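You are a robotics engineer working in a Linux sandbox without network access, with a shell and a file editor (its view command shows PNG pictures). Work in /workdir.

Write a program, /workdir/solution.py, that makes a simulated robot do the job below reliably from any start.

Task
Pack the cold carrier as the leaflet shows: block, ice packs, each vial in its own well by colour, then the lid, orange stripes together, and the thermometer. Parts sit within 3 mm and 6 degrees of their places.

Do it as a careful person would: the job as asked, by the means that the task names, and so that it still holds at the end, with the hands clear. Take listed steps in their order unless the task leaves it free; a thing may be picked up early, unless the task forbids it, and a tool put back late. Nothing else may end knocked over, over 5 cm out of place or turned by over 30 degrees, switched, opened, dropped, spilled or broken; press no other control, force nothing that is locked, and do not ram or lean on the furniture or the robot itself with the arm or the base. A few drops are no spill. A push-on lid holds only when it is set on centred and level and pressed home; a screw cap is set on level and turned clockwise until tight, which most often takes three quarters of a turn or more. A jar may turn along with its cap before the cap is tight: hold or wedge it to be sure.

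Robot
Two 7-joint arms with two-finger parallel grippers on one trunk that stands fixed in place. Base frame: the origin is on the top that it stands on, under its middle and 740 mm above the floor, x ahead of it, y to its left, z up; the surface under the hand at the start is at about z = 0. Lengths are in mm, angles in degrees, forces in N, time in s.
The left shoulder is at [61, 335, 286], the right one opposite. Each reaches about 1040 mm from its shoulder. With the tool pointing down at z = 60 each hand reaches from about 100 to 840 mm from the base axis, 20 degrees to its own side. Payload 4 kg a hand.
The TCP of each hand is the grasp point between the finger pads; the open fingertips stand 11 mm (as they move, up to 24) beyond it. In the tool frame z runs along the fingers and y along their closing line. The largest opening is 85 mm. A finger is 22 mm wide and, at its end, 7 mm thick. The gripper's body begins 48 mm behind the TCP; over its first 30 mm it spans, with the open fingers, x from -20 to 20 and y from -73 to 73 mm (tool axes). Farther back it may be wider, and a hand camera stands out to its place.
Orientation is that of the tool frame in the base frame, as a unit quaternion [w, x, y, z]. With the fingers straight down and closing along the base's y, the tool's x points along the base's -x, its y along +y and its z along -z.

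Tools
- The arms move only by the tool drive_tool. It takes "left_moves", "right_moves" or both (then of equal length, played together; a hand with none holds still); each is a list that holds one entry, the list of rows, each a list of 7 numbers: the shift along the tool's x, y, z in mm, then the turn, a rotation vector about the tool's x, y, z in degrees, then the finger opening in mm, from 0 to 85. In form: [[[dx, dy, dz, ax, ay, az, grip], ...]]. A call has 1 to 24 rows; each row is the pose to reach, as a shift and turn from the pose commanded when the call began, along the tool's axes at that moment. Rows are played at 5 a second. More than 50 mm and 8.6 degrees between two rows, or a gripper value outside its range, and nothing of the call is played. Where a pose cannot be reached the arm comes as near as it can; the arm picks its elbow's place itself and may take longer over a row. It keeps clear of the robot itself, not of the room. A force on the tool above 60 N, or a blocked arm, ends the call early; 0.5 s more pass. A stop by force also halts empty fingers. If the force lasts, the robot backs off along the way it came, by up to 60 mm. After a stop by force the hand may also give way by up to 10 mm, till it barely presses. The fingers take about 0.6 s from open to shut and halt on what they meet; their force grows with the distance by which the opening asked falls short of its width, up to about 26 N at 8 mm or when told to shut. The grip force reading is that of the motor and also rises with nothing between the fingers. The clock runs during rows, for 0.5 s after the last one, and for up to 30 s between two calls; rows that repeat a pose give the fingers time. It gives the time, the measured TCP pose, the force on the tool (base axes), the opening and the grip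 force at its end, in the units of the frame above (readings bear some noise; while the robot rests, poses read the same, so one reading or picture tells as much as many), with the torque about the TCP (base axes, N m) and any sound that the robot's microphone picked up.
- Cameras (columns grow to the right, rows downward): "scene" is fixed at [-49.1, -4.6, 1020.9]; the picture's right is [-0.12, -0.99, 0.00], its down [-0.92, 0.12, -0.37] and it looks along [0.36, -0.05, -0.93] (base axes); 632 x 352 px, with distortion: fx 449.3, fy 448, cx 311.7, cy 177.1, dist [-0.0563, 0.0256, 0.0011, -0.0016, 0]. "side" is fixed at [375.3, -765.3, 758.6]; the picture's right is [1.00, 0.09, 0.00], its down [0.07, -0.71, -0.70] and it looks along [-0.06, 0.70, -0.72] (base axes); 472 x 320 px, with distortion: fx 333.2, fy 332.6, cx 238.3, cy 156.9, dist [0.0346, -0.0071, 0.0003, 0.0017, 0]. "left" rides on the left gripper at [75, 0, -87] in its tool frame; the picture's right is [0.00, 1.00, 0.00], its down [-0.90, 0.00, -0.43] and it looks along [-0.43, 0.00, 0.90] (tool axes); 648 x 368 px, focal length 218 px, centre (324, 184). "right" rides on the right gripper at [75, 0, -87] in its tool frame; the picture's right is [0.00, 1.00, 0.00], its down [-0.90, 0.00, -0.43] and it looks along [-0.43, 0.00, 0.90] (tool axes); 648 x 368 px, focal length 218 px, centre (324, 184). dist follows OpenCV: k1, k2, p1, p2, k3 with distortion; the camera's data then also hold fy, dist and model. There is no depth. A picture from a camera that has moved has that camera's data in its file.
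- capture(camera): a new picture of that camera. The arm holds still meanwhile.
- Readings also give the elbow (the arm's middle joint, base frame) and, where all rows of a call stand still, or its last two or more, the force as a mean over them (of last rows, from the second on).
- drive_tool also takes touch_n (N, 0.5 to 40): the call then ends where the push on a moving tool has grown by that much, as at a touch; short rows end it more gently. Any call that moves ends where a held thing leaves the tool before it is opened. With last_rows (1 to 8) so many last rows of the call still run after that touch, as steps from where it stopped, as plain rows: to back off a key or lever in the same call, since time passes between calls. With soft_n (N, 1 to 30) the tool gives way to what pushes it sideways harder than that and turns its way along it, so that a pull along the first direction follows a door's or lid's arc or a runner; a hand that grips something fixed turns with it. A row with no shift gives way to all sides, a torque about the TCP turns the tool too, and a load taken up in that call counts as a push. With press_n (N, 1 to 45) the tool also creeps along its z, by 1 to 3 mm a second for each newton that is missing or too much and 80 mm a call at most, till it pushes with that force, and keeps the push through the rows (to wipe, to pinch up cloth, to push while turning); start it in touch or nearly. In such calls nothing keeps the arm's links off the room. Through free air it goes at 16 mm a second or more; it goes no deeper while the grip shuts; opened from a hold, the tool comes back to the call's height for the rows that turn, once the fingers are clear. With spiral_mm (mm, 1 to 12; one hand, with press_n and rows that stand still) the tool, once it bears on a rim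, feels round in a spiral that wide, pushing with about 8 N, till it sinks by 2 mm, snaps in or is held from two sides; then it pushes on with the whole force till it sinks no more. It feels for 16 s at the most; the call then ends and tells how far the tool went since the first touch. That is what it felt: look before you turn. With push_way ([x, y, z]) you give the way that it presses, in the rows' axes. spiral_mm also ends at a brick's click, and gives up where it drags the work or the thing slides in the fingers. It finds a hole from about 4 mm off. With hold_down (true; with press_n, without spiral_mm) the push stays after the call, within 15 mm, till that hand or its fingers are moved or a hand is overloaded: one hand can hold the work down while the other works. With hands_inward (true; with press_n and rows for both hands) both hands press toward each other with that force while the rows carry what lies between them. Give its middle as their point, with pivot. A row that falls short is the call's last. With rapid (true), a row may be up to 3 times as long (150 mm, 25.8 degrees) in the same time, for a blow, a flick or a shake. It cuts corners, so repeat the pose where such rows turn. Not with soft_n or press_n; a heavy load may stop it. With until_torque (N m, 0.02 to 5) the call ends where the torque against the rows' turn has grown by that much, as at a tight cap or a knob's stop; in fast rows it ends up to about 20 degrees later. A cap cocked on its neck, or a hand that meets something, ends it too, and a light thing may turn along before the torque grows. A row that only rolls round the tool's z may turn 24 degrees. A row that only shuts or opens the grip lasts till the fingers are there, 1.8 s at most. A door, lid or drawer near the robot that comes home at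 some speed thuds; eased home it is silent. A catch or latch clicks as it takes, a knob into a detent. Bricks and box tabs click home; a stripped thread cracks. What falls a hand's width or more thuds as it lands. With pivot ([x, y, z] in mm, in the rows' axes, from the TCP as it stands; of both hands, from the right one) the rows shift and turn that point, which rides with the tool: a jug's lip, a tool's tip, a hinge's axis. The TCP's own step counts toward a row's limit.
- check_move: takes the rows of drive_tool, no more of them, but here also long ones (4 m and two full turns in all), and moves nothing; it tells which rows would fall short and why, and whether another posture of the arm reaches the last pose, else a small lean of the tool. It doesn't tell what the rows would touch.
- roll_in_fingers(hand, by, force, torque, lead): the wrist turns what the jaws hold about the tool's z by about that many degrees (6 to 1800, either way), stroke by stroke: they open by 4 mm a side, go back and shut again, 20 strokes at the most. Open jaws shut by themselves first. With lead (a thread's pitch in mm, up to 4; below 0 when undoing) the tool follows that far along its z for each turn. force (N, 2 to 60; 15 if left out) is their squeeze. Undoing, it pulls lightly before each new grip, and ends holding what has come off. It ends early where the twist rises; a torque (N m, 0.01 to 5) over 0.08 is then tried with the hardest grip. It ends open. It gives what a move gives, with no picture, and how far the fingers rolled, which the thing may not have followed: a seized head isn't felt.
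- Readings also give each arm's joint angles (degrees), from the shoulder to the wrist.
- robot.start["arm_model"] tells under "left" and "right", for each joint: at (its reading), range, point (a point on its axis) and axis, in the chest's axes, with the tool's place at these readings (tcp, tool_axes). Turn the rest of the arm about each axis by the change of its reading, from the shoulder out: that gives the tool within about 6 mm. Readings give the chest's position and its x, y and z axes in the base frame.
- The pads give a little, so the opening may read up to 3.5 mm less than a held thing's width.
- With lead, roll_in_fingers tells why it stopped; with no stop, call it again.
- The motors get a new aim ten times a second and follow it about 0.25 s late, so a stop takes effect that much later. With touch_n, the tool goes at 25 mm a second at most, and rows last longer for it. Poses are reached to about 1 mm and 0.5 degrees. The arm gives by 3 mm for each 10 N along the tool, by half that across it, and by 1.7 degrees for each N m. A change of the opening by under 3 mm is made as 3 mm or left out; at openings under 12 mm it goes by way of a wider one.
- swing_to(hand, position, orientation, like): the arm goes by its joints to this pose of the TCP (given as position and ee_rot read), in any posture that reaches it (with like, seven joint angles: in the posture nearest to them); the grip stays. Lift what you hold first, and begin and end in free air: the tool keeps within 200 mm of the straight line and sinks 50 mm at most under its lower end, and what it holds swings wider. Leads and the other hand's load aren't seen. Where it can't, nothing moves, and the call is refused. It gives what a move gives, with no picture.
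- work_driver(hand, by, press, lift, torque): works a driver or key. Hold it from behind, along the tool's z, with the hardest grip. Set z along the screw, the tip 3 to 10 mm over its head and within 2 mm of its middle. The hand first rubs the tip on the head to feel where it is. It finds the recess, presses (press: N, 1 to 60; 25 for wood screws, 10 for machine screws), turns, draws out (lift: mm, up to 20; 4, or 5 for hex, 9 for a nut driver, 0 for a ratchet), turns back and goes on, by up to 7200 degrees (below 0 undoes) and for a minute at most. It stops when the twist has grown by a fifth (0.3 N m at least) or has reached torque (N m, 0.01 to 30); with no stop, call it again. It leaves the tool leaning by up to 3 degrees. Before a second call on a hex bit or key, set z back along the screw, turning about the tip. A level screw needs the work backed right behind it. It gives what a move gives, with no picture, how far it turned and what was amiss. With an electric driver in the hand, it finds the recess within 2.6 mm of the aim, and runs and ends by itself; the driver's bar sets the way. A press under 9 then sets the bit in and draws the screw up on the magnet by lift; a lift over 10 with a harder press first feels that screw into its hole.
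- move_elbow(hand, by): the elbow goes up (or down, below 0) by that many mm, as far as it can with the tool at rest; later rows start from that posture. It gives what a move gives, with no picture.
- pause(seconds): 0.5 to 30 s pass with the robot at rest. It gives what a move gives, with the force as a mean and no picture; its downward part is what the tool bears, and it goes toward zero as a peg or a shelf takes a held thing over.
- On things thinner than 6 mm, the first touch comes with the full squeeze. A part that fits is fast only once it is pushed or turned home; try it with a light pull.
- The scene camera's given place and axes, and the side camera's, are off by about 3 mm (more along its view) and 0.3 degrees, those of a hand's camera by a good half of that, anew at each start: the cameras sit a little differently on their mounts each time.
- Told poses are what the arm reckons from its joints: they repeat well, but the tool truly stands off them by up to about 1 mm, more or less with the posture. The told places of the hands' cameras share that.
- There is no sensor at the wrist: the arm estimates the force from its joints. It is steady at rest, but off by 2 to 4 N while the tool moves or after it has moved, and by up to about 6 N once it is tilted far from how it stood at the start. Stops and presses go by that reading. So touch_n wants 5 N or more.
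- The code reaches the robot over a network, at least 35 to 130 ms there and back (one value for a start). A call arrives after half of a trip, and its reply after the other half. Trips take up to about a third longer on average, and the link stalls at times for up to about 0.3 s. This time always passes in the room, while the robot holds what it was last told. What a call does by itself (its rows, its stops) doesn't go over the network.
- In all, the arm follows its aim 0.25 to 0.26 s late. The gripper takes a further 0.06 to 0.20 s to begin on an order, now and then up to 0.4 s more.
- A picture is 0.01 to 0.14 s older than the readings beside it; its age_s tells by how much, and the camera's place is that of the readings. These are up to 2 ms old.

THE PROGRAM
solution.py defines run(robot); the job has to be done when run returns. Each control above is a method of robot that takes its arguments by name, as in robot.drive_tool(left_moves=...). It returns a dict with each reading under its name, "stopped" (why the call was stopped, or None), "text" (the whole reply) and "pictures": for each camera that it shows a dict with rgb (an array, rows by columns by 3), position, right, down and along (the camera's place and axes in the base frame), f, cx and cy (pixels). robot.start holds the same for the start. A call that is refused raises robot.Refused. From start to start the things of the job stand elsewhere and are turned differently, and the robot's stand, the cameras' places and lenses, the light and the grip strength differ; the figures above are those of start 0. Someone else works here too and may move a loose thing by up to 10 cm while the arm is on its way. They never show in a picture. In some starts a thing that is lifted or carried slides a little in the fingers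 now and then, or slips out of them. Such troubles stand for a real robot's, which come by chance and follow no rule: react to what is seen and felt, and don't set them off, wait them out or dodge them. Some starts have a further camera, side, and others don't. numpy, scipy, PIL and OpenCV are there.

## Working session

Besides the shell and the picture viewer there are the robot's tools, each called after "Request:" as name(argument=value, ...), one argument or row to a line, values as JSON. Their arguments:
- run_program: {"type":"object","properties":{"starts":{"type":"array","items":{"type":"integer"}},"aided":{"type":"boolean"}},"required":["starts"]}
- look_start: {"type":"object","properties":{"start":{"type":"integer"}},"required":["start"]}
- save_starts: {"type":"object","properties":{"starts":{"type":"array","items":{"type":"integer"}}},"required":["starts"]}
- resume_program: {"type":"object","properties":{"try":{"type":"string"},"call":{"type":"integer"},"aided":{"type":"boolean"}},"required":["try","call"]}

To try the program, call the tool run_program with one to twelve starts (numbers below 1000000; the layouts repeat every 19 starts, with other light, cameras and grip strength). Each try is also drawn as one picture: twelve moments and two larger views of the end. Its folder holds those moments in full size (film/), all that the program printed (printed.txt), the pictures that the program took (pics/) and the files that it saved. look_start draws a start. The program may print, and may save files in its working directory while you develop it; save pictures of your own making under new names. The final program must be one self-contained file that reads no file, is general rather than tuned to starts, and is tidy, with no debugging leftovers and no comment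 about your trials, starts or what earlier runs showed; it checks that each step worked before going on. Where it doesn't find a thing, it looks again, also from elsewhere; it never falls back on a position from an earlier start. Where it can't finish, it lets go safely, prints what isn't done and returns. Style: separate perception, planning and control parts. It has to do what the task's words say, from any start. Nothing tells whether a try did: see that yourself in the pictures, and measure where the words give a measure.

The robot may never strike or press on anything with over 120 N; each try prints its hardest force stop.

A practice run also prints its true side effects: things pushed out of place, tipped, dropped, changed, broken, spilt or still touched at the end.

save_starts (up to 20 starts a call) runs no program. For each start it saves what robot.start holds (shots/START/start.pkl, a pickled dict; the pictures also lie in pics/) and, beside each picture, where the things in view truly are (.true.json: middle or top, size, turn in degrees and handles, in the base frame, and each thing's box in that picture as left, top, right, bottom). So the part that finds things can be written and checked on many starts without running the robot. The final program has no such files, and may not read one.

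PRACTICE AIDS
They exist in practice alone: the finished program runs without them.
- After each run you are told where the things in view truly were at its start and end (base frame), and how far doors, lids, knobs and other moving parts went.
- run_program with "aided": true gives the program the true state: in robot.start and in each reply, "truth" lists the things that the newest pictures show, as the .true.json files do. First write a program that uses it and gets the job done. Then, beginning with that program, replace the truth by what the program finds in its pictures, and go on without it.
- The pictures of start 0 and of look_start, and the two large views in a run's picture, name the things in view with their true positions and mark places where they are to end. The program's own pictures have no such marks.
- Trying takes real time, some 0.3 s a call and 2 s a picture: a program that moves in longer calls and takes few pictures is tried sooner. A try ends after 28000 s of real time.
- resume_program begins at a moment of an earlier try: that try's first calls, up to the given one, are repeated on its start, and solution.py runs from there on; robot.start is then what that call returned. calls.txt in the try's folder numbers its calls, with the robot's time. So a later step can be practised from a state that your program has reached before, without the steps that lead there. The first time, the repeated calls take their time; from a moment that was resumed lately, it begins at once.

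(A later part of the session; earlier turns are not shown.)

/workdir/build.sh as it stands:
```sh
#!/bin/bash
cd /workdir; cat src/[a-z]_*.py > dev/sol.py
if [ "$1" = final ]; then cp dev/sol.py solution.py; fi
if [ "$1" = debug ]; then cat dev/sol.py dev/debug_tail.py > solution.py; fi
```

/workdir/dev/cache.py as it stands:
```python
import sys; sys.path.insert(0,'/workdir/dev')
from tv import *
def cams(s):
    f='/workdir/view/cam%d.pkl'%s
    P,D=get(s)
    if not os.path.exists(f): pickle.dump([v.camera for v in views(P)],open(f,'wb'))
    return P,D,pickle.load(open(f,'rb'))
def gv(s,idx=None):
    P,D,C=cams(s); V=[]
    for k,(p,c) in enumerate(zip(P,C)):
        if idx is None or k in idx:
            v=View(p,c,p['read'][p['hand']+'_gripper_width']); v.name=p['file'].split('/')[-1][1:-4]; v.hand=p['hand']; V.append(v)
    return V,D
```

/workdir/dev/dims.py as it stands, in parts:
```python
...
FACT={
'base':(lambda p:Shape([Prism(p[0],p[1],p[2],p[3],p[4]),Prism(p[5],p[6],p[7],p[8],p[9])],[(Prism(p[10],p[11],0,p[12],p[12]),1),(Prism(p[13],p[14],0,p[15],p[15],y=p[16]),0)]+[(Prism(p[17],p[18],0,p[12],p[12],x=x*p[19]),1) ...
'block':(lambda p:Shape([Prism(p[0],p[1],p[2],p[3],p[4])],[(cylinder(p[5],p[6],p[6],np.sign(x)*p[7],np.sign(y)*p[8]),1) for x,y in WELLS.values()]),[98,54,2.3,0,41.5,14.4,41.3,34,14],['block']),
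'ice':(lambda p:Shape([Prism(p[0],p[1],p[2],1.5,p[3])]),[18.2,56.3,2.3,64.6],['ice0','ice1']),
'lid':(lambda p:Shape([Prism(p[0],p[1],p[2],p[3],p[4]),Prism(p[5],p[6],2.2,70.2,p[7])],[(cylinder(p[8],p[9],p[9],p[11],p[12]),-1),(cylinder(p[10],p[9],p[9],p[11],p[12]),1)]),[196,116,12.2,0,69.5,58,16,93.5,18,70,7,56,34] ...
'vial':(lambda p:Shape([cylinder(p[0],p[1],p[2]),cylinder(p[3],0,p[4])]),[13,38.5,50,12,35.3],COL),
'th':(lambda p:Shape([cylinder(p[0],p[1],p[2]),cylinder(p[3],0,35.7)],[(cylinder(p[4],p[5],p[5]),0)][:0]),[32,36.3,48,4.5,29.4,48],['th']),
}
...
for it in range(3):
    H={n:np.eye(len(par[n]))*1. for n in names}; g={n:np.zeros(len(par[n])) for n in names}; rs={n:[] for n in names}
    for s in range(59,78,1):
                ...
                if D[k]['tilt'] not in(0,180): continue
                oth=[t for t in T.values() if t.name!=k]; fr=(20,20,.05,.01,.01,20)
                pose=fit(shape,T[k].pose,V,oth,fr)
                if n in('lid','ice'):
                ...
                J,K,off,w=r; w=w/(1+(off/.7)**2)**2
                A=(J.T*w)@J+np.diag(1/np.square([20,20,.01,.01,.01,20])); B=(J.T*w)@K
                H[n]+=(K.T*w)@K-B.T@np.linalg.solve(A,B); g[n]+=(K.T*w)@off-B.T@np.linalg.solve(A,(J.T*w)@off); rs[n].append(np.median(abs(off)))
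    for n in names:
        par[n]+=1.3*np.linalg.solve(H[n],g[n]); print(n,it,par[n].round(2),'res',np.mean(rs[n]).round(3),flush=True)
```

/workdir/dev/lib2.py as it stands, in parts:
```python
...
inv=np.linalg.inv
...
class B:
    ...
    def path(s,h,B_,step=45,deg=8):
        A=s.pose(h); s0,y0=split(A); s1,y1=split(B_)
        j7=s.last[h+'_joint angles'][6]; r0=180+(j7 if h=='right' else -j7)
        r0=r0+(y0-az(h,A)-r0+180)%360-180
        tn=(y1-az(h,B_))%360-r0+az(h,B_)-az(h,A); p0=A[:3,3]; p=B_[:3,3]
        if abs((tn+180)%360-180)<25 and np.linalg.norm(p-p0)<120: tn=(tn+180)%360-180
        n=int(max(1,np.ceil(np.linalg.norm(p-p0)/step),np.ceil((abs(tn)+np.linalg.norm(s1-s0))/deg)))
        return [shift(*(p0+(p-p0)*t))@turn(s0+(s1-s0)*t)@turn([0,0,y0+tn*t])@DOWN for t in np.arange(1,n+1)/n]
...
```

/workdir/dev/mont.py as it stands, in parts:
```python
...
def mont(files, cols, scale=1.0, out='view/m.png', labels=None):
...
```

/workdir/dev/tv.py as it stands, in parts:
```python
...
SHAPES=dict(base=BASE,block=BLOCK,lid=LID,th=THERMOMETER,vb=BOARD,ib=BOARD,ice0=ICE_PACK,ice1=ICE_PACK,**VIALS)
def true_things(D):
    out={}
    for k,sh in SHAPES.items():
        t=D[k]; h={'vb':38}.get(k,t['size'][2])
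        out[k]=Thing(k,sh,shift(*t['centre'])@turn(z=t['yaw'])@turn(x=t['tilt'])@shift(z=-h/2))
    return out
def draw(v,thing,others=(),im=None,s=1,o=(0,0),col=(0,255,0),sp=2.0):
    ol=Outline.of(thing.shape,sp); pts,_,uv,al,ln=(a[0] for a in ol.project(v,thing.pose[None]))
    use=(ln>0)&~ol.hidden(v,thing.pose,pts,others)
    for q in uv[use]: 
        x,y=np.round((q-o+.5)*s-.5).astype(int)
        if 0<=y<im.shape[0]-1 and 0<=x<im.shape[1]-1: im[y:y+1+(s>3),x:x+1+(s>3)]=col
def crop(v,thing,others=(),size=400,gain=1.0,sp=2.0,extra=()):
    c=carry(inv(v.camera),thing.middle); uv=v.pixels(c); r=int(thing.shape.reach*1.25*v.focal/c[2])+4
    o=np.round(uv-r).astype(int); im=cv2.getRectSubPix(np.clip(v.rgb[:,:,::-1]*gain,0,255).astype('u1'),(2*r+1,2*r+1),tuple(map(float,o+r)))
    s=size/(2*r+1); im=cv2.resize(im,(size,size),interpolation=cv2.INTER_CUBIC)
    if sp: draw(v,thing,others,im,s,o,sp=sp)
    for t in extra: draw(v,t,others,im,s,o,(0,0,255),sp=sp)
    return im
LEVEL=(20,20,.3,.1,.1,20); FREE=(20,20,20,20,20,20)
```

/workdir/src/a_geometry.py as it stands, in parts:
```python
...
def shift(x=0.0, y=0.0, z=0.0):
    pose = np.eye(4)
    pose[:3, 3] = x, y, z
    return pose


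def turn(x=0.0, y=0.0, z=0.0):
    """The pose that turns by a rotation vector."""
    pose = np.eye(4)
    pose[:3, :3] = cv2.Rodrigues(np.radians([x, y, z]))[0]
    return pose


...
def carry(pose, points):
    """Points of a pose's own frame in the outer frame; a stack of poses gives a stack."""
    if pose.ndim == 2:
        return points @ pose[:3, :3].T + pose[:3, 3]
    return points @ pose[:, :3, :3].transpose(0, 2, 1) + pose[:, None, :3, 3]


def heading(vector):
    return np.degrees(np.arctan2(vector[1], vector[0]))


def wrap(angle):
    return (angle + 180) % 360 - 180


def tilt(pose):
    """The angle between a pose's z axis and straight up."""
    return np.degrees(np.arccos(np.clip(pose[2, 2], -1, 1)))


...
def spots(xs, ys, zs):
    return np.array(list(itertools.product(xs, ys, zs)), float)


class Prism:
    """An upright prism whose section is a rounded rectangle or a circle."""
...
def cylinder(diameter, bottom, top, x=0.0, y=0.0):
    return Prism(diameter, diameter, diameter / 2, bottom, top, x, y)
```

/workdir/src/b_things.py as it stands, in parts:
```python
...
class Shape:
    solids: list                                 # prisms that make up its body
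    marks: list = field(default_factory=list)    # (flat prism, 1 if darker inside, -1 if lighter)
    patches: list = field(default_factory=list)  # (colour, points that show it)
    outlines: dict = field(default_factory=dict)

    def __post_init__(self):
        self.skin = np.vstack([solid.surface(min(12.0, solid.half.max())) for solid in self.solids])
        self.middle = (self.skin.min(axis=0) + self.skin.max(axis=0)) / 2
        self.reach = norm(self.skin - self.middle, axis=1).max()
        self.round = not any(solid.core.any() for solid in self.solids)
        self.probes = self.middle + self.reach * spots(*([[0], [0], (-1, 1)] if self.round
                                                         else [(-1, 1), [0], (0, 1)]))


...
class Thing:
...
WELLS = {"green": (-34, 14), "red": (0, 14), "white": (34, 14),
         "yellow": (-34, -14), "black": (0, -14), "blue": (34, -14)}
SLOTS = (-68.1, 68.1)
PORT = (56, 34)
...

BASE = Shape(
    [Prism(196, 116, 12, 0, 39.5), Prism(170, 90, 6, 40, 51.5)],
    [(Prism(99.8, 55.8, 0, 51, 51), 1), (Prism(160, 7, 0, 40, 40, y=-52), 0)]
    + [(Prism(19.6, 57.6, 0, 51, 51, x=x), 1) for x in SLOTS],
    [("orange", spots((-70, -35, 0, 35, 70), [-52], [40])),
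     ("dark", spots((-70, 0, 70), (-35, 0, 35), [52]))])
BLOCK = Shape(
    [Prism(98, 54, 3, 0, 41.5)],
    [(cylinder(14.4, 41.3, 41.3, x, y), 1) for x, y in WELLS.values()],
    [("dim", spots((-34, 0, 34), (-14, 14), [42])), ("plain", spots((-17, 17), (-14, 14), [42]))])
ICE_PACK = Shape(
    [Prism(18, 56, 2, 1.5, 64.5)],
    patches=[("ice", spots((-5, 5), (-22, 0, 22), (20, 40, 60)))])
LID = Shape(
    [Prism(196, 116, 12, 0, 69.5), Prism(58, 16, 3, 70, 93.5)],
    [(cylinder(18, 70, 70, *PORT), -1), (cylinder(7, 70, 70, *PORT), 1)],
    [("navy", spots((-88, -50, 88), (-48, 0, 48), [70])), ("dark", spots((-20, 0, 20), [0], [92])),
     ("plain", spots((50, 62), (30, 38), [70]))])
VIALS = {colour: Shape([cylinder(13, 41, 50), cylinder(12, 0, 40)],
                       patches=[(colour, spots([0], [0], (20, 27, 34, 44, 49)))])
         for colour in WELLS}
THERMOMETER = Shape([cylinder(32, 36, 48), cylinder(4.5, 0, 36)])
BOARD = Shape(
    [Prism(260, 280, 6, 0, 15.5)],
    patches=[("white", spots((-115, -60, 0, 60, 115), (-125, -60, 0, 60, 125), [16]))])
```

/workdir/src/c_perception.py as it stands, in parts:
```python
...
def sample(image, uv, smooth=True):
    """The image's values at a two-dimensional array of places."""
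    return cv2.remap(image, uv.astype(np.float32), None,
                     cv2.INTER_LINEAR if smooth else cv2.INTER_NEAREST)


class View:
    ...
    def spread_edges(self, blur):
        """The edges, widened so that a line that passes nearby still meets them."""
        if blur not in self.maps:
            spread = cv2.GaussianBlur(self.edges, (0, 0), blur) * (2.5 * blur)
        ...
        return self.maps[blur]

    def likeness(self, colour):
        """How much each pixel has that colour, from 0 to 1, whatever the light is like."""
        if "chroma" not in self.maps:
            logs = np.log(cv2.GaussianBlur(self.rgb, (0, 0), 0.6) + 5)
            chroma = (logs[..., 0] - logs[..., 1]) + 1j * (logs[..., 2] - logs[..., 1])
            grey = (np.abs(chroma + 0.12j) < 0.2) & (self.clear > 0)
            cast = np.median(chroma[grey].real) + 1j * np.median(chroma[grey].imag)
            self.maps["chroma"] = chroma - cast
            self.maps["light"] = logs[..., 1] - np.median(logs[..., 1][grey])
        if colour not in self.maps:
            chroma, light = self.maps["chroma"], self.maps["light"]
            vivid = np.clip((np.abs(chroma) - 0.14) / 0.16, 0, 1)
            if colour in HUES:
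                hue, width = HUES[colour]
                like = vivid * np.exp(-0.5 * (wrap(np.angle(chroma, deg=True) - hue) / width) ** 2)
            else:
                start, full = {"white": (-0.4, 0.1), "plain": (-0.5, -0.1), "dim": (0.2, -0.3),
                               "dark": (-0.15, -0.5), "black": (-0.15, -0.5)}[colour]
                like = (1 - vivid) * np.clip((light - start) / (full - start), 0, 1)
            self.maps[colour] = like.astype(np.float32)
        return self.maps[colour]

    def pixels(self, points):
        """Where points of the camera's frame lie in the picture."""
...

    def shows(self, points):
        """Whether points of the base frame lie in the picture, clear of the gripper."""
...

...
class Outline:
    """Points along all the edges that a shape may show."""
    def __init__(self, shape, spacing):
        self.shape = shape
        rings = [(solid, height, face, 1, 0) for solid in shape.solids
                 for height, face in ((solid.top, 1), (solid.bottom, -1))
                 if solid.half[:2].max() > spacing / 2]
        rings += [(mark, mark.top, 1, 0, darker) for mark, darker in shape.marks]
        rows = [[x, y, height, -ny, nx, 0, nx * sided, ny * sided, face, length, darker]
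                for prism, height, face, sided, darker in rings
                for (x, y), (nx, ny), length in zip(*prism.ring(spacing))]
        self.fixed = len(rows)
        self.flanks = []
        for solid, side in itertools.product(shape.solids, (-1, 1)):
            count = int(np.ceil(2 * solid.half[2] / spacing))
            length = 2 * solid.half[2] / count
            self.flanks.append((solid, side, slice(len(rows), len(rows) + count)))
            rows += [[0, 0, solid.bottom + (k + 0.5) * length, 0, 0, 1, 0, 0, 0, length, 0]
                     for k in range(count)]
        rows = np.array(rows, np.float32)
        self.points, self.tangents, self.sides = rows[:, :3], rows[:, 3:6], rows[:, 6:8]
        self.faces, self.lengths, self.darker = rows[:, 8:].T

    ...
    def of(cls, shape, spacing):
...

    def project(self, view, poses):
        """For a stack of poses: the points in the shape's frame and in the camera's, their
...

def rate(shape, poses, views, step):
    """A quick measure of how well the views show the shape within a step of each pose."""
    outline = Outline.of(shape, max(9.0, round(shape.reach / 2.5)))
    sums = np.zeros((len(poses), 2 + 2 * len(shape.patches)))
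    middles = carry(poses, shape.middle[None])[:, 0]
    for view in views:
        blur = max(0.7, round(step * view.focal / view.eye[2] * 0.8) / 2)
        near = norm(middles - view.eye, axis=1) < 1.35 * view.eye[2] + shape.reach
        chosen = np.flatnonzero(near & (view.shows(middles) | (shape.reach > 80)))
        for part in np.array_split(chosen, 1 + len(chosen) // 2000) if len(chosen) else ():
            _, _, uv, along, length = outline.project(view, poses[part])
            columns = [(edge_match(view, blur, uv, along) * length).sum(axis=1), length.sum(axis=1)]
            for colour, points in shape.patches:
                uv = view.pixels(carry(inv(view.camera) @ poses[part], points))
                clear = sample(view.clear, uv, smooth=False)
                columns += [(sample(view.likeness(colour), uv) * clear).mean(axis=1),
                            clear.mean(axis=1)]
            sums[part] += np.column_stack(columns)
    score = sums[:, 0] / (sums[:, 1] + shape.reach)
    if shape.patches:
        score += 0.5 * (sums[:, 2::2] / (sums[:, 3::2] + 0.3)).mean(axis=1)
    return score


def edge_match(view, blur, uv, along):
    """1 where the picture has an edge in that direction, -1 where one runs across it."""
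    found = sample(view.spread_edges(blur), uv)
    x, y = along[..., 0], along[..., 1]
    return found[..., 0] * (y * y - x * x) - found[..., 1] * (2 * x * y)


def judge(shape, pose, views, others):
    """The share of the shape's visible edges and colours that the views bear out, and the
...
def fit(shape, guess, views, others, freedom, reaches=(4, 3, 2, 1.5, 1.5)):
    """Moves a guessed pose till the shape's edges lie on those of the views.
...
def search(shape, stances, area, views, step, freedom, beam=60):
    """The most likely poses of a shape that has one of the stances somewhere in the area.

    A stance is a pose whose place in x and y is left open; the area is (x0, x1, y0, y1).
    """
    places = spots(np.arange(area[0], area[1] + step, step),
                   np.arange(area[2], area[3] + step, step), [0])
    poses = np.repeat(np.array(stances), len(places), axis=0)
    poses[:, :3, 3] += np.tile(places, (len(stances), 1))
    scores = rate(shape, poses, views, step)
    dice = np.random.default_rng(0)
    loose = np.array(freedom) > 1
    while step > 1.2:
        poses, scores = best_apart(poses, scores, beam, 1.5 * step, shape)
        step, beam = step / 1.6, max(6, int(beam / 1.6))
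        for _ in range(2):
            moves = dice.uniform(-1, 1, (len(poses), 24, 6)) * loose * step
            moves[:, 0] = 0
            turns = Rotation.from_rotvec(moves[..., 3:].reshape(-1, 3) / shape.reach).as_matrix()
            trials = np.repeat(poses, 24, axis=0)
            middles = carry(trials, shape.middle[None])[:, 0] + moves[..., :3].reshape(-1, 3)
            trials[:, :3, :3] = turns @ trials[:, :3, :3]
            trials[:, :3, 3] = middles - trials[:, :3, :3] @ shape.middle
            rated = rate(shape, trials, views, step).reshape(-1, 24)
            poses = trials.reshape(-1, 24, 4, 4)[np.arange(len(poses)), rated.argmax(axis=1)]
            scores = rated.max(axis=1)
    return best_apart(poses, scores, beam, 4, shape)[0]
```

```bash
cd /workdir; python3 - <<'E'
s=open('dev/dims.py').read()
s=s.replace("[196,116,12.2,0,39.5,170.2,90.2,4.1,40.1,51.5,99.8,55.8,51,160.2,7,40,-52,19.6,57.6,68.1]","[195.2,115.2,11.5,0.6,41.9,170.1,89.3,2.2,42,51.9,99.3,55.3,51.5,160.2,6.1,42.2,-53,19.3,57.1,68.]")
s=s.replace("[98,54,2.3,0,41.5,14.4,41.3,34,14]","[97.1,53.2,1.6,1,42,14.2,42,34,14]").replace("[18.2,56.3,2.3,64.6]","[17.9,55.7,5.8,63.5]").replace("[196,116,12.2,0,69.5,58,16,93.5,18,70,7,56,34]","[195.9,115.8,12.8,0.2,69.2,57.9,15.1,92.3,18.5,69.8,6,56,34]").replace("[13,38.5,50,12,35.3]","[12.95,39.1,50,12.4,35.9]").replace("[32,36.3,48,4.5,29.4,48]","[31.6,35.5,47.6,4.2,29.4,48]")
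s=s.replace("fr=(20,20,.05,.01,.01,20)","fr=(20,20,.25,.05,.05,20)").replace("[20,20,.01,.01,.01,20]","[20,20,.25,.05,.05,20]").replace("par[n].round(2)","par[n].round(2).tolist()").replace("pose=fit(shape,T[k].pose,V,oth,fr)","pose=fit(shape,T[k].pose,V,oth,fr); zs[n].append((pose-T[k].pose)[:3,3])").replace("rs={n:[] for n in names}","rs={n:[] for n in names}; zs={n:[] for n in names}").replace("flush=True","np.mean(zs[n],0).round(2),np.std(zs[n],0).round(2),flush=True")
open('dev/dims.py','w').write(s)
E
(python3 dev/dims.py base,block,vial,th > view/d1.txt &  python3 dev/dims.py lid,ice > view/d2.txt; wait); cat view/d1.txt view/d2.txt
```

```text
base 0 [195.1, 115.1, 11.3, 0.66, 41.77, 170.22, 89.28, 2.29, 41.76, 51.96, 99.34, 55.23, 51.49, 159.98, 5.97, 42.46, -53.02, 19.25, 57.06, 67.98] res 0.42 [ 0.24 -0.28  0.01] [0.77 0.66 0.32]
block 0 [96.96, 53.2, 1.63, 1.35, 42.02, 14.3, 41.99, 34.01, 14.01] res 0.318 [-0.03  0.02  0.15] [0.52 0.47 0.28]
vial 0 [12.95, 39.11, 49.96, 12.39, 35.93] res 0.274 [ 0.1  -0.06  0.02] [0.47 0.47 0.17]
th 0 [31.52, 35.46, 47.49, 4.14, 29.4, 48.0] res 0.439 [ 0.05 -0.19 -0.16] [0.51 0.51 0.23]
base 1 [195.05, 115.07, 11.2, 0.77, 41.63, 170.28, 89.22, 2.3, 41.66, 51.97, 99.35, 55.19, 51.45, 159.92, 5.93, 42.59, -53.05, 19.25, 57.02, 67.98] res 0.391 [ 0.24 -0.24  0.01] [0.75 0.69 0.35]
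block 1 [96.87, 53.0, 1.45, 1.37, 42.02, 14.35, 42.0, 34.01, 14.01] res 0.304 [-0.03 -0.01  0.15] [0.53 0.47 0.24]
vial 1 [12.95, 39.11, 49.93, 12.39, 35.93] res 0.273 [ 0.1  -0.06  0.03] [0.47 0.47 0.18]
th 1 [31.45, 35.39, 47.41, 4.07, 29.4, 48.0] res 0.438 [ 0.03 -0.16 -0.16] [0.51 0.5  0.22]
base 2 [195.05, 115.09, 11.17, 0.91, 41.52, 170.29, 89.13, 2.23, 41.6, 51.98, 99.35, 55.17, 51.43, 159.9, 5.9, 42.66, -53.08, 19.25, 57.01, 67.98] res 0.384 [ 0.23 -0.2   0.02] [0.75 0.71 0.36]
block 2 [96.8, 52.88, 1.13, 1.35, 42.05, 14.39, 42.03, 34.01, 14.02] res 0.285 [ 0.   -0.03  0.19] [0.54 0.46 0.21]
vial 2 [12.95, 39.11, 49.92, 12.39, 35.93] res 0.273 [ 0.1  -0.06  0.04] [0.47 0.47 0.18]
th 2 [31.38, 35.39, 47.42, 4.0, 29.4, 48.0] res 0.443 [ 0.03 -0.14 -0.15] [0.52 0.51 0.21]
lid 0 [195.92, 115.85, 12.85, 0.21, 69.01, 57.91, 15.06, 92.01, 18.52, 69.56, 6.01, 55.98, 34.0] res 0.204 [ 0.23  0.11 -0.12] [0.48 0.86 0.32]
ice 0 [17.87, 55.56, 5.8, 63.5] res 0.192 [ 0.24  0.09 -0.08] [0.57 0.86 0.17]
lid 1 [195.93, 115.87, 12.87, 0.1, 68.87, 57.92, 15.08, 91.81, 18.53, 69.43, 6.02, 55.98, 34.0] res 0.204 [0.22 0.1  0.03] [0.49 0.86 0.32]
ice 1 [17.86, 55.52, 5.76, 63.5] res 0.187 [ 0.23  0.09 -0.07] [0.57 0.86 0.16]
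lid 2 [195.93, 115.88, 12.88, 0.01, 68.78, 57.93, 15.12, 91.66, 18.53, 69.34, 6.01, 55.98, 34.01] res 0.204 [0.21 0.09 0.13] [0.49 0.86 0.31]
ice 2 [17.86, 55.52, 5.76, 63.5] res 0.187 [ 0.22  0.09 -0.07] [0.57 0.86 0.16]
```

```bash
cd /workdir; python3 - <<'E'
s=open('src/b_things.py').read()
a=s.index('BASE = Shape(')
s=s[:a]+'''BASE = Shape(
    [Prism(195.1, 115.1, 11.3, 0.7, 41.7), Prism(170.2, 89.2, 2.3, 41.7, 52)],
    [(Prism(99.4, 55.2, 0, 51.5, 51.5), 1), (Prism(160, 6, 0, 42.4, 42.4, y=-53), 0)]
    + [(Prism(19.3, 57, 0, 51.5, 51.5, x=x), 1) for x in SLOTS],
    [("orange", spots((-70, -35, 0, 35, 70), [-53], [42.5])),
     ("dark", spots((-70, 0, 70), (-36, 36), [52]))])
BLOCK = Shape(
    [Prism(97, 53.2, 1.5, 1, 42)],
    [(cylinder(14.3, 42, 42, x, y), 1) for x, y in WELLS.values()],
    [("dim", spots((-34, 0, 34), (-14, 14), [42])), ("plain", spots((-17, 17), (-14, 14), [42]))])
ICE_PACK = Shape(
    [Prism(17.9, 55.6, 5, 2.5, 63.5)],
    patches=[("ice", spots((-5, 5), (-22, 0, 22), (20, 40, 60)))])
LID = Shape(
    [Prism(196, 116, 12.8, 0, 69.3), Prism(58, 15.1, 2.2, 70, 92.5)],
    [(cylinder(18.5, 69.8, 69.8, *PORT), -1), (cylinder(6, 69.8, 69.8, *PORT), 1)],
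    [("navy", spots((-88, -50, 88), (-48, 0, 48), [70])), ("dark", spots((-20, 0, 20), [0], [92])),
     ("plain", spots((52, 60), (30, 38), [70]))])
VIALS = {colour: Shape([cylinder(13, 39, 50), cylinder(12.4, 0, 36)],
                       patches=[(colour, spots([0], [0], (16, 24, 31, 43, 49)))])
         for colour in WELLS}
THERMOMETER = Shape([cylinder(31.6, 35.5, 47.7), cylinder(4.2, 0, 35.5)])
BOARD = Shape(
    [Prism(260, 280, 6, 0, 15.5)],
    patches=[("cream", spots((-115, -60, 0, 60, 115), (-125, -60, 0, 60, 125), [16]))])
VIAL_BOARD = Shape(
    BOARD.solids + [cylinder(16, 16, 38, 75, 75)],
    [(cylinder(14.5, 16, 16, x, y), 1) for x in (-75, 0, 75) for y in (-25, -90)], BOARD.patches)
LEAFLET = Shape(
    [Prism(420, 327, 0, -150, 0)], [(Prism(420, 327, 0, 0, 0), -1)],
    [("cream", spots((-205, -70, 70, 205), (-158, -110), [0]))], marks_only=True)
LEAFLET_SLOPE = 54


'''
s=s.replace("SLOTS = (-68.1, 68.1)","SLOTS = (-68, 68)").replace("    outlines: dict = field(default_factory=dict)\n","    marks_only: bool = False                     # the solids' edges are not to be seen\n    outlines: dict = field(default_factory=dict)\n")
open('src/b_things.py','w').write(s)
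s=open('src/c_perception.py').read()
s=s.replace("""        rings = [(solid, height, face, 1, 0) for solid in shape.solids
""","""        solids = [] if shape.marks_only else shape.solids
        rings = [(solid, height, face, 1, 0) for solid in solids
""").replace("itertools.product(shape.solids, (-1, 1))","itertools.product(solids, (-1, 1))")
s=s.replace('''{"white": (-0.4, 0.1), "plain"''','''{"white": (-0.4, 0.1), "cream": (0, 0.25), "plain"''')
s+='''def stances(shape, step, tilts=((0, 0),), heights=(0,), yaws=(0, 360)):
    """Poses of a shape about the z axis, tilted about its x and y and resting at a height."""
    poses = []
    for lean, height in itertools.product(tilts, heights):
        pose = turn(*lean)
        middle = carry(pose, shape.middle)
        low = 0 if lean == (0, 0) else carry(pose, shape.skin)[:, 2].min()
        pose = shift(-middle[0], -middle[1], height - low) @ pose
        count = 1 if shape.round and abs(pose[2, 2]) > 0.99 else int(
            np.ceil(np.radians(yaws[1] - yaws[0]) * shape.reach / (1.5 * step)))
        poses += [turn(z=yaw) @ pose for yaw in np.linspace(*yaws, count, endpoint=False)]
    return poses


'''
open('src/c_perception.py','w').write(s)
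E
./build.sh; cat > dev/s1.py <<'E'
import sys; sys.path.insert(0,'/workdir/dev')
from cache import *
AREA=(60,640,-600,620); UP=(20,20,.4,.1,.1,20); Z=(20,20,10,.1,.1,20)
for s in map(int,sys.argv[1:]):
    V,D=gv(s,range(2,14)); T=true_things(D); line=''
    for k,sh,st,step,fr in [('base',BASE,dict(),14,UP),('lid',LID,dict(heights=(12,)),16,Z),('vb',BOARD,dict(yaws=(0,180)),20,UP),('block',BLOCK,dict(heights=(12,),yaws=(0,180)),8,Z),('ice0',ICE_PACK,dict(heights=(4,),yaws=(0,180)),10,Z),('leaf',LEAFLET,None,20,UP)]:
        t=time.time()
        if k=='leaf':
            S=[turn(z=-90+a)@shift(z=132.5)@turn(x=54) for a in(-8,-4,0,4,8)]; C=search(sh,S,(480,760,-300,350),V,step,fr,30)
        else: C=search(sh,stances(sh,step,**st),AREA,V,step,fr,30)
        t1=time.time()-t; R=[]
        for c in C[:3]:
            p=fit(sh,c,V,[],fr); j=judge(sh,p,V,[]); m=carry(p,sh.middle) if k!='leaf' else p[:3,3]
            keys={'vb':['vb','ib'],'ice0':['ice0','ice1']}.get(k,[k]); q=min(keys,key=lambda q:norm(m[:2]-D[q]['centre'][:2]))
            R.append('%.2f/%.2f d%.0f a%.0f'%(j[0],j[1],norm(m[:2]-D[q]['centre'][:2]),wrap(heading(p[:,0])-D[q]['yaw'])))
        print(s,k,'%.1f %.1f'%(t1,time.time()-t-t1),' | '.join(R),flush=True)
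E
python3 dev/s1.py 59 66 69
```

```text
59 base 7.6 0.3 0.64/0.86 d1 a0 | 0.59/0.50 d1 a-180 | 0.40/0.79 d32 a1
59 lid 4.5 0.1 0.68/0.98 d1 a1 | 0.63/0.66 d1 a-179 | 0.68/0.98 d1 a1
59 vb 1.4 0.1 0.68/0.91 d1 a-180 | 0.61/0.45 d0 a-180 | 0.40/0.70 d27 a180
59 block 4.9 0.1 0.61/1.00 d0 a0 | 0.29/0.84 d34 a0 | 0.33/0.85 d34 a0
59 ice0 0.9 0.1 0.59/0.87 d1 a-179 | 0.61/0.85 d0 a-180 | 0.45/0.00 d449 a90
59 leaf 0.1 0.1 0.54/0.64 d3 a0 | 0.56/0.57 d8 a0 | 0.35/0.73 d92 a0
66 base 6.4 0.3 0.60/0.77 d2 a-0 | 0.60/0.77 d2 a-0 | 0.60/0.77 d2 a-0
66 lid 4.2 0.2 0.72/0.97 d1 a0 | 0.68/0.65 d1 a-180 | 0.43/0.51 d17 a0
66 vb 1.4 0.2 0.54/0.81 d0 a-180 | 0.29/0.69 d14 a90 | 0.22/0.79 d10 a-90
66 block 4.9 0.1 0.63/0.99 d1 a-1 | 0.30/0.83 d34 a-1 | 0.31/0.81 d34 a-0
66 ice0 1.0 0.1 0.58/0.85 d1 a180 | 0.55/0.74 d2 a179 | 0.14/0.60 d282 a86
66 leaf 0.1 0.1 0.45/0.54 d11 a0 | 0.42/0.50 d35 a0 | 0.32/0.58 d181 a0
69 base 6.7 0.3 0.63/0.86 d2 a-1 | 0.60/0.50 d2 a179 | 0.39/0.80 d36 a-0
69 lid 4.1 0.1 0.67/1.00 d1 a-0 | 0.63/0.66 d1 a180 | 0.25/0.44 d273 a-178
69 vb 1.4 0.2 0.63/0.86 d1 a180 | 0.53/0.70 d1 a180 | 0.26/0.82 d10 a-90
69 block 4.9 0.1 0.61/1.00 d1 a-0 | 0.33/0.86 d34 a-0 | 0.37/0.89 d34 a-0
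69 ice0 0.9 0.1 0.58/0.94 d2 a180 | 0.62/0.93 d2 a179 | 0.62/0.93 d2 a179
69 leaf 0.1 0.0 0.50/0.54 d9 a-0 | 0.43/0.70 d96 a-0 | 0.40/0.68 d84 a-0
```

```bash
cd /workdir; python3 - <<'E'
import sys; sys.path.insert(0,'dev')
from cache import *
ims=[]
for s,idx in ((66,(2,5,10)),(67,(5,8,21))):
    V,D=gv(s,idx); c=D['leaf']['centre']
    L=Thing('leaf',LEAFLET,shift(c[0],c[1],132.5)@turn(z=D['leaf']['yaw'])@turn(x=54))
    for v in V:
        im=cv2.resize(v.rgb[:200,:,::-1].astype('u1'),None,fx=1.4,fy=1.4,interpolation=cv2.INTER_CUBIC); draw(v,L,[],im,1.4,col=(0,0,255),sp=3.); ims.append(im)
mont(ims,2,1,'view/m.png')
E
```

```text
(no output)
```

View /workdir/view/m.png

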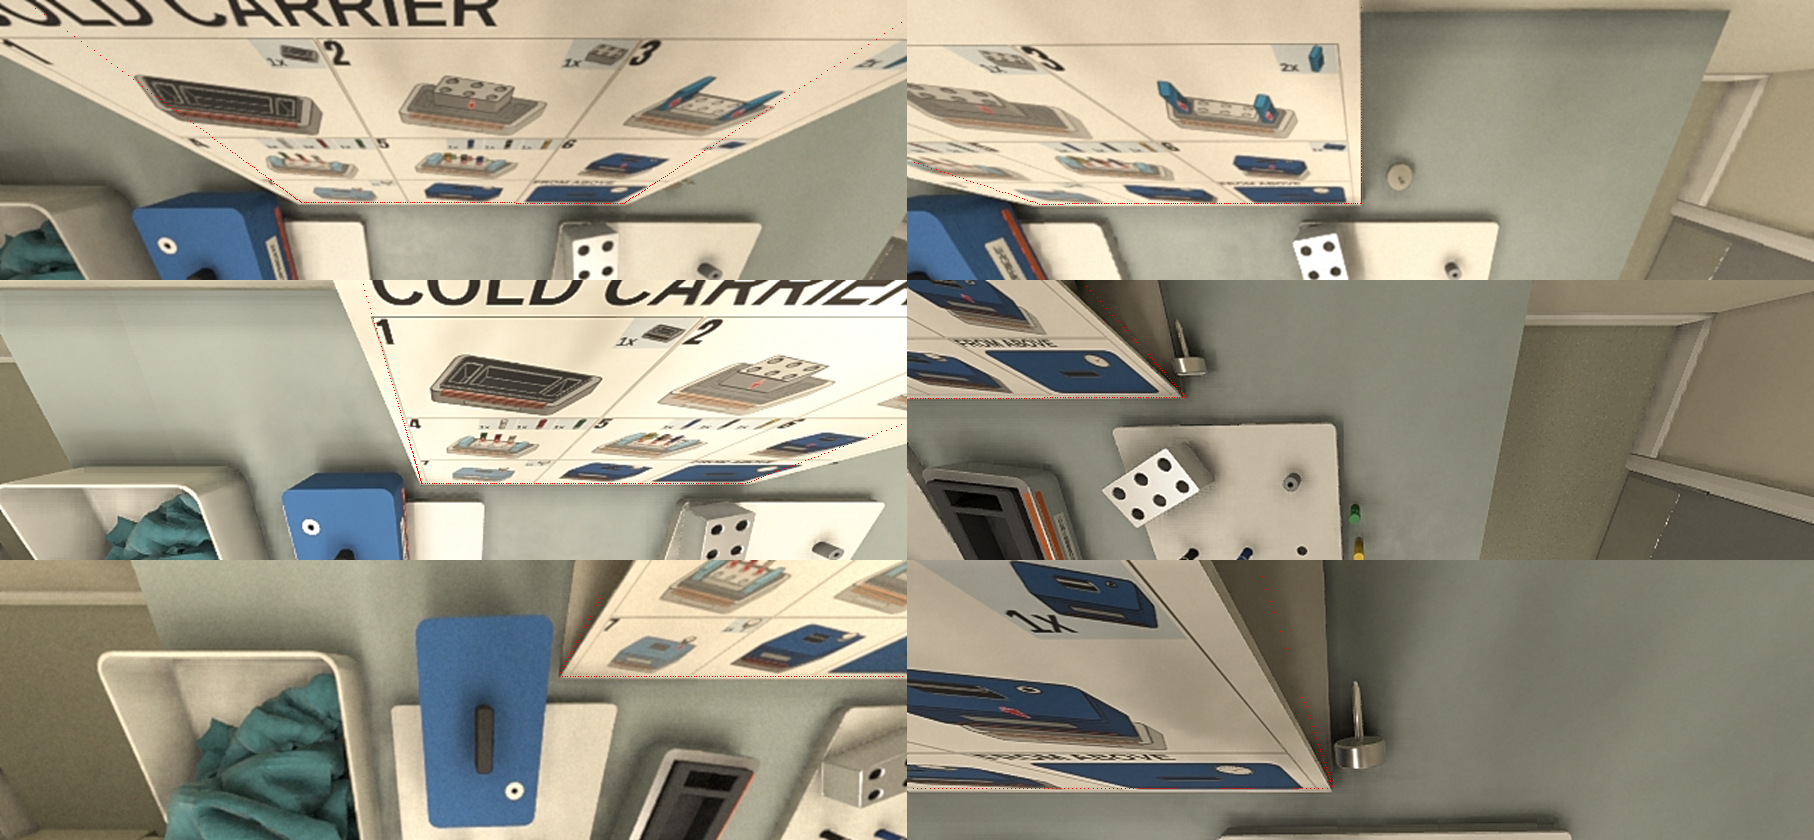

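```bash
cd /workdir; python3 - <<'E'
import sys; sys.path.insert(0,'dev')
from cache import *
for s in (66,67,60,71):
    V,D=gv(s,range(2,22)); c=D['leaf']['centre']; best=[]
    for a in range(58,80,1):
        Ln=265/np.sin(np.radians(a)); sh=Shape([Prism(420,Ln,0,-150,0,y=Ln/2)],[(Prism(420,Ln,0,0,0,y=Ln/2),-1)],marks_only=True)
        p=shift(c[0]-96,c[1],1)@turn(z=D['leaf']['yaw'])@turn(x=a); best.append((judge(sh,p,V,[])[0],a,sh,p))
    _,a,sh,p=max(best,key=lambda b:b[0]); q=fit(sh,p,V,[],(5,5,.3,.1,2,2)); print(s,a,tilt(q),(q-p)[:3,3].round(1),judge(sh,q,V,[]))
ims=[]
V,D=gv(67,(5,8,21,15)); c=D['leaf']['centre']; p=shift(c[0]-96,c[1],1)@turn(z=D['leaf']['yaw'])@turn(x=a)
for v in V:
    im=cv2.resize(v.rgb[:200,:,::-1].astype('u1'),None,fx=1.4,fy=1.4,interpolation=cv2.INTER_CUBIC); draw(v,Thing('l',sh,p),[],im,1.4,col=(0,0,255),sp=3.); ims.append(im)
mont(ims,2,1,'view/m.png')
E
```

```text
66 61 59.82720261280781 [-1.2  0.1  4.5] (np.float64(0.7313116153202622), np.float64(1.0), np.float32(6900.4053))
67 61 60.020365108079254 [-0.9  0.   4. ] (np.float64(0.754836824801953), np.float64(1.0), np.float32(4509.182))
60 61 60.08454609086203 [ 0.  -1.2  3.6] (np.float64(0.7275389568164582), np.float64(1.0), np.float32(3998.5107))
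71 61 60.075447219609096 [-0.9 -1.   3.9] (np.float64(0.7101563560985785), np.float64(1.0), np.float32(6317.343))
```

View /workdir/view/m.png

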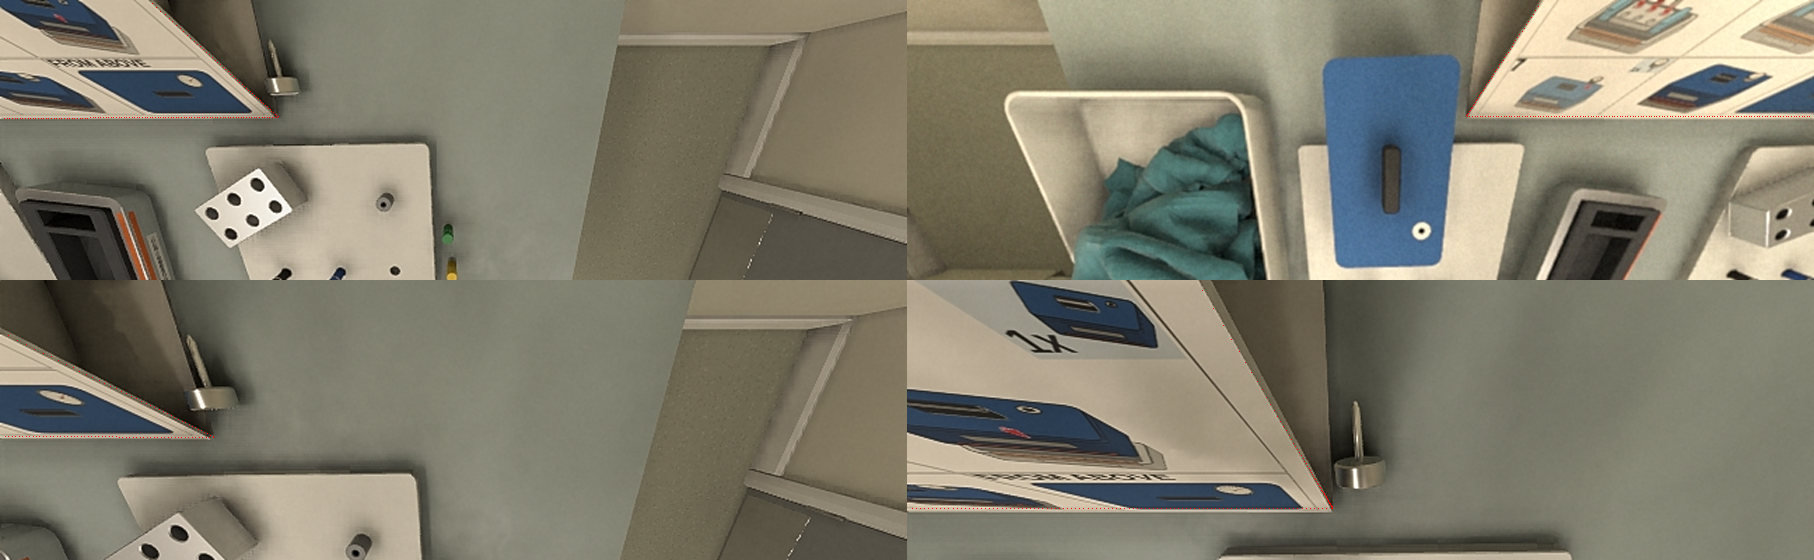

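```bash
cd /workdir
python3 - <<'E'
s=open('src/b_things.py').read()
a=s.index('LEAFLET = Shape(')
s=s[:a]+'''LEAFLET = Shape(
    [Prism(420, 300, 0, -100, 0, y=150)], [(Prism(420, 300, 0, 0, 0, y=150), -1)],
    [("cream", spots((-205, -70, 70, 205), (5, 50), [0]))], marks_only=True)
LEAFLET_STANCE = shift(z=5) @ turn(z=-90) @ turn(x=60)


'''
open('src/b_things.py','w').write(s)
s=open('src/c_perception.py').read()
a=s.index('def rate('); b=s.index('def edge_match')
s=s[:a]+'''def in_sight(shape, poses, view):
    """The indices of the poses that the view shows from nearby, in handy portions."""
    middles = carry(poses, shape.middle[None])[:, 0]
    near = norm(middles - view.eye, axis=1) < 1.35 * view.eye[2] + shape.reach
    chosen = np.flatnonzero(near & (view.shows(middles) | (shape.reach > 80)))
    return [chosen[first:first + 2000] for first in range(0, len(chosen), 2000)]


def rate_colours(shape, poses, views):
    """A quick measure of how well the views show the shape's colours at each pose."""
    sums = np.zeros((2, max(1, len(shape.patches)), len(poses)))
    for view in views if shape.patches else ():
        for part in in_sight(shape, poses, view):
            local = inv(view.camera) @ poses[part]
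            for index, (colour, points) in enumerate(shape.patches):
                uv = view.pixels(carry(local, points))
                clear = sample(view.clear, uv, smooth=False)
                sums[0, index, part] += (sample(view.likeness(colour), uv) * clear).mean(axis=1)
                sums[1, index, part] += clear.mean(axis=1)
    return (sums[0] / (sums[1] + 0.3)).mean(axis=0)


def rate_edges(shape, poses, views, step):
    """A quick measure of how well the views show the shape's edges within a step of each pose."""
    outline = Outline.of(shape, max(9.0, round(shape.reach / 2.5)))
    matched, total = np.zeros((2, len(poses)))
    for view in views:
        blur = max(0.7, round(step * view.focal / view.eye[2] * 0.8) / 2)
        for part in in_sight(shape, poses, view):
            _, _, uv, along, length = outline.project(view, poses[part])
            matched[part] += (edge_match(view, blur, uv, along) * length).sum(axis=1)
            total[part] += length.sum(axis=1)
    return matched / (total + 2 * shape.reach)


'''+s[b:]
s=s.replace('''    scores = rate(shape, poses, views, step)
''','''    colours = rate_colours(shape, poses, views)
    likely = colours >= 0.6 * colours.max()
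    poses = poses[likely]
    scores = rate_edges(shape, poses, views, step) + 0.5 * colours[likely]
''').replace('''            rated = rate(shape, trials, views, step).reshape(-1, 24)
''','''            rated = rate_edges(shape, trials, views, step) + 0.5 * rate_colours(shape, trials, views)
            rated = rated.reshape(-1, 24)
''')
open('src/c_perception.py','w').write(s)
E
./build.sh; cat > dev/s2.py <<'E'
import sys; sys.path.insert(0,'/workdir/dev')
from cache import *
UP=(20,20,.4,.1,.1,20); Z=(20,20,10,.1,.1,20); FREE=(20,)*6
idx=eval(sys.argv[1])
for s in map(int,sys.argv[2:]):
    V,D=gv(s,idx); T=true_things(D); c=D['leaf']['centre']; vb=D['vb']['centre']
    big=[T[k] for k in('base','lid','block','ice0','ice1','ib')]+[Thing('leaf',LEAFLET,shift(c[0]-97,c[1])@turn(z=D['leaf']['yaw']+90)@LEAFLET_STANCE),Thing('vb',VIAL_BOARD,T['vb'].pose)]
    AREA=(max(50,vb[0]-260),vb[0]+260,vb[1]-260,vb[1]+260)
    for k in ['white','black','green','th']:
        sh=SHAPES[k]; t=time.time()
        if k=='th': S=stances(sh,6,heights=(4,))+stances(sh,6,[(180,0)],(0,16))+stances(sh,8,[(90,0)],(0,))+stances(sh,8,[(45,0)],(0,)); step=6; fr=FREE
        elif k=='white': S=stances(sh,5,heights=(2,))+stances(sh,6,[(90,0)],(0,)); step=5; fr=FREE
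        else: S=stances(sh,5,heights=(2,)); step=5; fr=Z
        C=search(sh,S,AREA,V,step,fr,80)
        t1=time.time()-t; R=[]
        for c in C[:6]:
            p=fit(sh,c,V,big,fr); j=judge(sh,p,V,big); m=carry(p,sh.middle)
            R.append((j[0]+.5*j[1],'%.2f/%.2f d%.0f t%.0f'%(j[0],j[1],norm(m-D[k]['centre']),tilt(p))))
        print(s,k,D[k]['tilt'],'%.1f %.1f'%(t1,time.time()-t-t1),' | '.join(r[1] for r in sorted(R)[::-1][:4]),flush=True)
E
(python3 dev/s2.py "range(2,14)" 59 60 66 67 > view/d1.txt & python3 dev/s2.py "range(2,14)" 68 69 75 76 > view/d2.txt; wait); cat view/d1.txt view/d2.txt
```

```text
59 white 89 6.3 0.3 0.40/1.00 d93 t88 | 0.37/1.00 d408 t88 | 0.37/1.00 d417 t86 | 0.36/1.00 d99 t84
59 black 0 0.3 0.2 0.56/0.96 d1 t0 | 0.38/1.00 d236 t0 | 0.17/0.95 d177 t0 | 0.17/0.95 d178 t0
59 green 0 0.1 0.1 0.57/0.95 d0 t0
59 th 180 5.1 0.2 0.48/1.00 d1 t178 | 0.16/1.00 d325 t88 | 0.08/1.00 d325 t90 | 0.00/1.00 d460 t75
60 white 0 4.5 0.3 0.39/1.00 d112 t92 | 0.35/1.00 d99 t92 | 0.35/1.00 d114 t84 | 0.34/1.00 d108 t88
60 black 0 0.3 0.3 0.50/0.97 d1 t0 | 0.17/1.00 d156 t0 | 0.12/0.99 d163 t0 | 0.11/1.00 d168 t0
60 green 0 0.1 0.0 0.49/0.95 d1 t0
60 th 180 4.6 0.1 0.53/1.00 d1 t178 | 0.39/1.00 d7 t179 | 0.28/1.00 d331 t88 | 0.00/1.00 d357 t39
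66 white 0 4.4 0.3 0.50/1.00 d22 t92 | 0.36/1.00 d141 t81 | 0.34/1.00 d23 t83 | 0.33/1.00 d19 t87
66 black 0 0.3 0.2 0.53/0.95 d2 t0 | 0.08/0.95 d176 t0 | 0.09/0.93 d174 t0 | 0.08/0.93 d160 t0
66 green 0 0.1 0.0 0.53/0.93 d1 t0
66 th 180 3.5 0.3 0.45/1.00 d450 t37 | 0.44/1.00 d1 t179 | 0.42/1.00 d448 t38 | 0.17/1.00 d443 t41
67 white 0 5.6 0.3 0.41/1.00 d91 t88 | 0.39/1.00 d113 t86 | 0.29/1.00 d227 t6 | 0.28/1.00 d226 t6
67 black 0 0.2 0.3 0.54/0.96 d1 t0 | 0.17/0.97 d175 t0 | 0.17/0.96 d181 t0 | 0.17/0.96 d187 t0
67 green 0 0.1 0.0 0.52/0.94 d1 t0
67 th 90 4.6 0.2 0.44/1.00 d1 t88 | 0.35/1.00 d165 t89 | 0.29/1.00 d130 t91 | 0.26/1.00 d101 t96
68 white 0 4.2 0.2 0.39/1.00 d93 t95 | 0.31/1.00 d390 t104 | 0.25/1.00 d292 t4 | 0.24/0.98 d383 t11
68 black 0 0.4 0.2 0.54/0.94 d1 t0 | 0.19/0.94 d236 t0 | 0.15/0.98 d249 t0 | 0.17/0.86 d215 t0
68 green 0 0.1 0.0 0.50/0.96 d1 t0
68 th 90 4.0 0.2 0.40/1.00 d3 t88 | 0.39/1.00 d3 t90 | 0.28/1.00 d272 t91 | 0.27/1.00 d12 t89
69 white 0 5.8 0.4 0.43/1.00 d58 t91 | 0.42/1.00 d57 t89 | 0.42/1.00 d65 t88 | 0.39/1.00 d114 t86
69 black 0 0.2 0.2 0.55/0.97 d2 t0 | 0.33/1.00 d234 t0 | 0.16/0.99 d185 t0 | 0.16/0.96 d187 t0
69 green 0 0.1 0.0 0.54/0.96 d2 t0
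69 th 41 4.7 0.2 0.46/1.00 d3 t47 | 0.44/1.00 d4 t46 | 0.33/1.00 d132 t95 | 0.27/1.00 d218 t92
75 white 0 5.3 0.3 0.25/1.00 d223 t7 | 0.25/1.00 d224 t5 | 0.24/1.00 d223 t4 | 0.23/1.00 d225 t7
75 black 0 0.2 0.3 0.53/0.96 d2 t0 | 0.38/1.00 d213 t0 | 0.11/1.00 d197 t0 | 0.09/0.93 d173 t0
75 green 0 0.1 0.0 0.57/0.94 d1 t0
75 th 180 4.7 0.1 0.48/1.00 d2 t178 | 0.42/1.00 d124 t89 | 0.27/1.00 d195 t93 | 0.01/1.00 d53 t46
76 white 0 4.4 0.2 0.38/1.00 d73 t91 | 0.35/1.00 d298 t87 | 0.29/1.00 d302 t8 | 0.29/1.00 d304 t9
76 black 0 0.4 0.2 0.58/0.97 d2 t0 | 0.00/1.00 d200 t0 | 0.00/1.00 d193 t0 | 0.00/1.00 d171 t0
76 green 0 0.1 0.0 0.44/0.97 d2 t0
76 th 0 4.5 0.1 0.29/1.00 d212 t92 | 0.20/1.00 d169 t92 | 0.19/1.00 d212 t91 | 0.00/1.00 d378 t46
```

```bash
cd /workdir; python3 - <<'E'
import sys; sys.path.insert(0,'dev')
from cache import *
ims=[];lab=[]
for s in (60,67,69,75,76):
    V,D=gv(s,range(2,20)); T=true_things(D); th=T['white']; oth=[t for t in T.values() if t is not th]
    th.pose=fit(th.shape,th.pose,V,oth,LEVEL); print(s,np.round(judge(th.shape,th.pose,V[:12],oth),2),np.round(judge(th.shape,th.pose,V[12:],oth),2))
    W=sorted([v for v in V[:12] if v.shows(th.middle)[0]],key=lambda v:norm(v.eye-th.middle))[:3]+sorted([v for v in V[12:] if v.shows(th.middle)[0]],key=lambda v:norm(v.eye-th.middle))[:2]
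    for v in W:
        ims.append(crop(v,th,oth,160,1,0)); lab.append('%d %s'%(s,v.name))
        k=v.rgb; v.rgb=np.repeat(norm(v.spread_edges(.7),axis=2)[...,None]*255,3,2); ims.append(crop(v,th,oth,160,1,0)); lab.append(''); v.rgb=k
mont(ims,10,1,'view/m.png',lab)
E
```

```text
60 [3.3000e-01 8.1000e-01 6.3599e+02] [4.5000e-01 6.4000e-01 5.0523e+02]
67 [3.6000e-01 7.0000e-01 8.0312e+02] [4.5000e-01 6.5000e-01 5.0558e+02]
69 [3.6000e-01 8.0000e-01 8.0796e+02] [4.8000e-01 6.7000e-01 5.0168e+02]
75 [3.900e-01 7.900e-01 8.373e+02] [4.4000e-01 6.6000e-01 5.1007e+02]
76 [3.1000e-01 6.9000e-01 6.2764e+02] [3.5000e-01 5.6000e-01 5.1001e+02]
```

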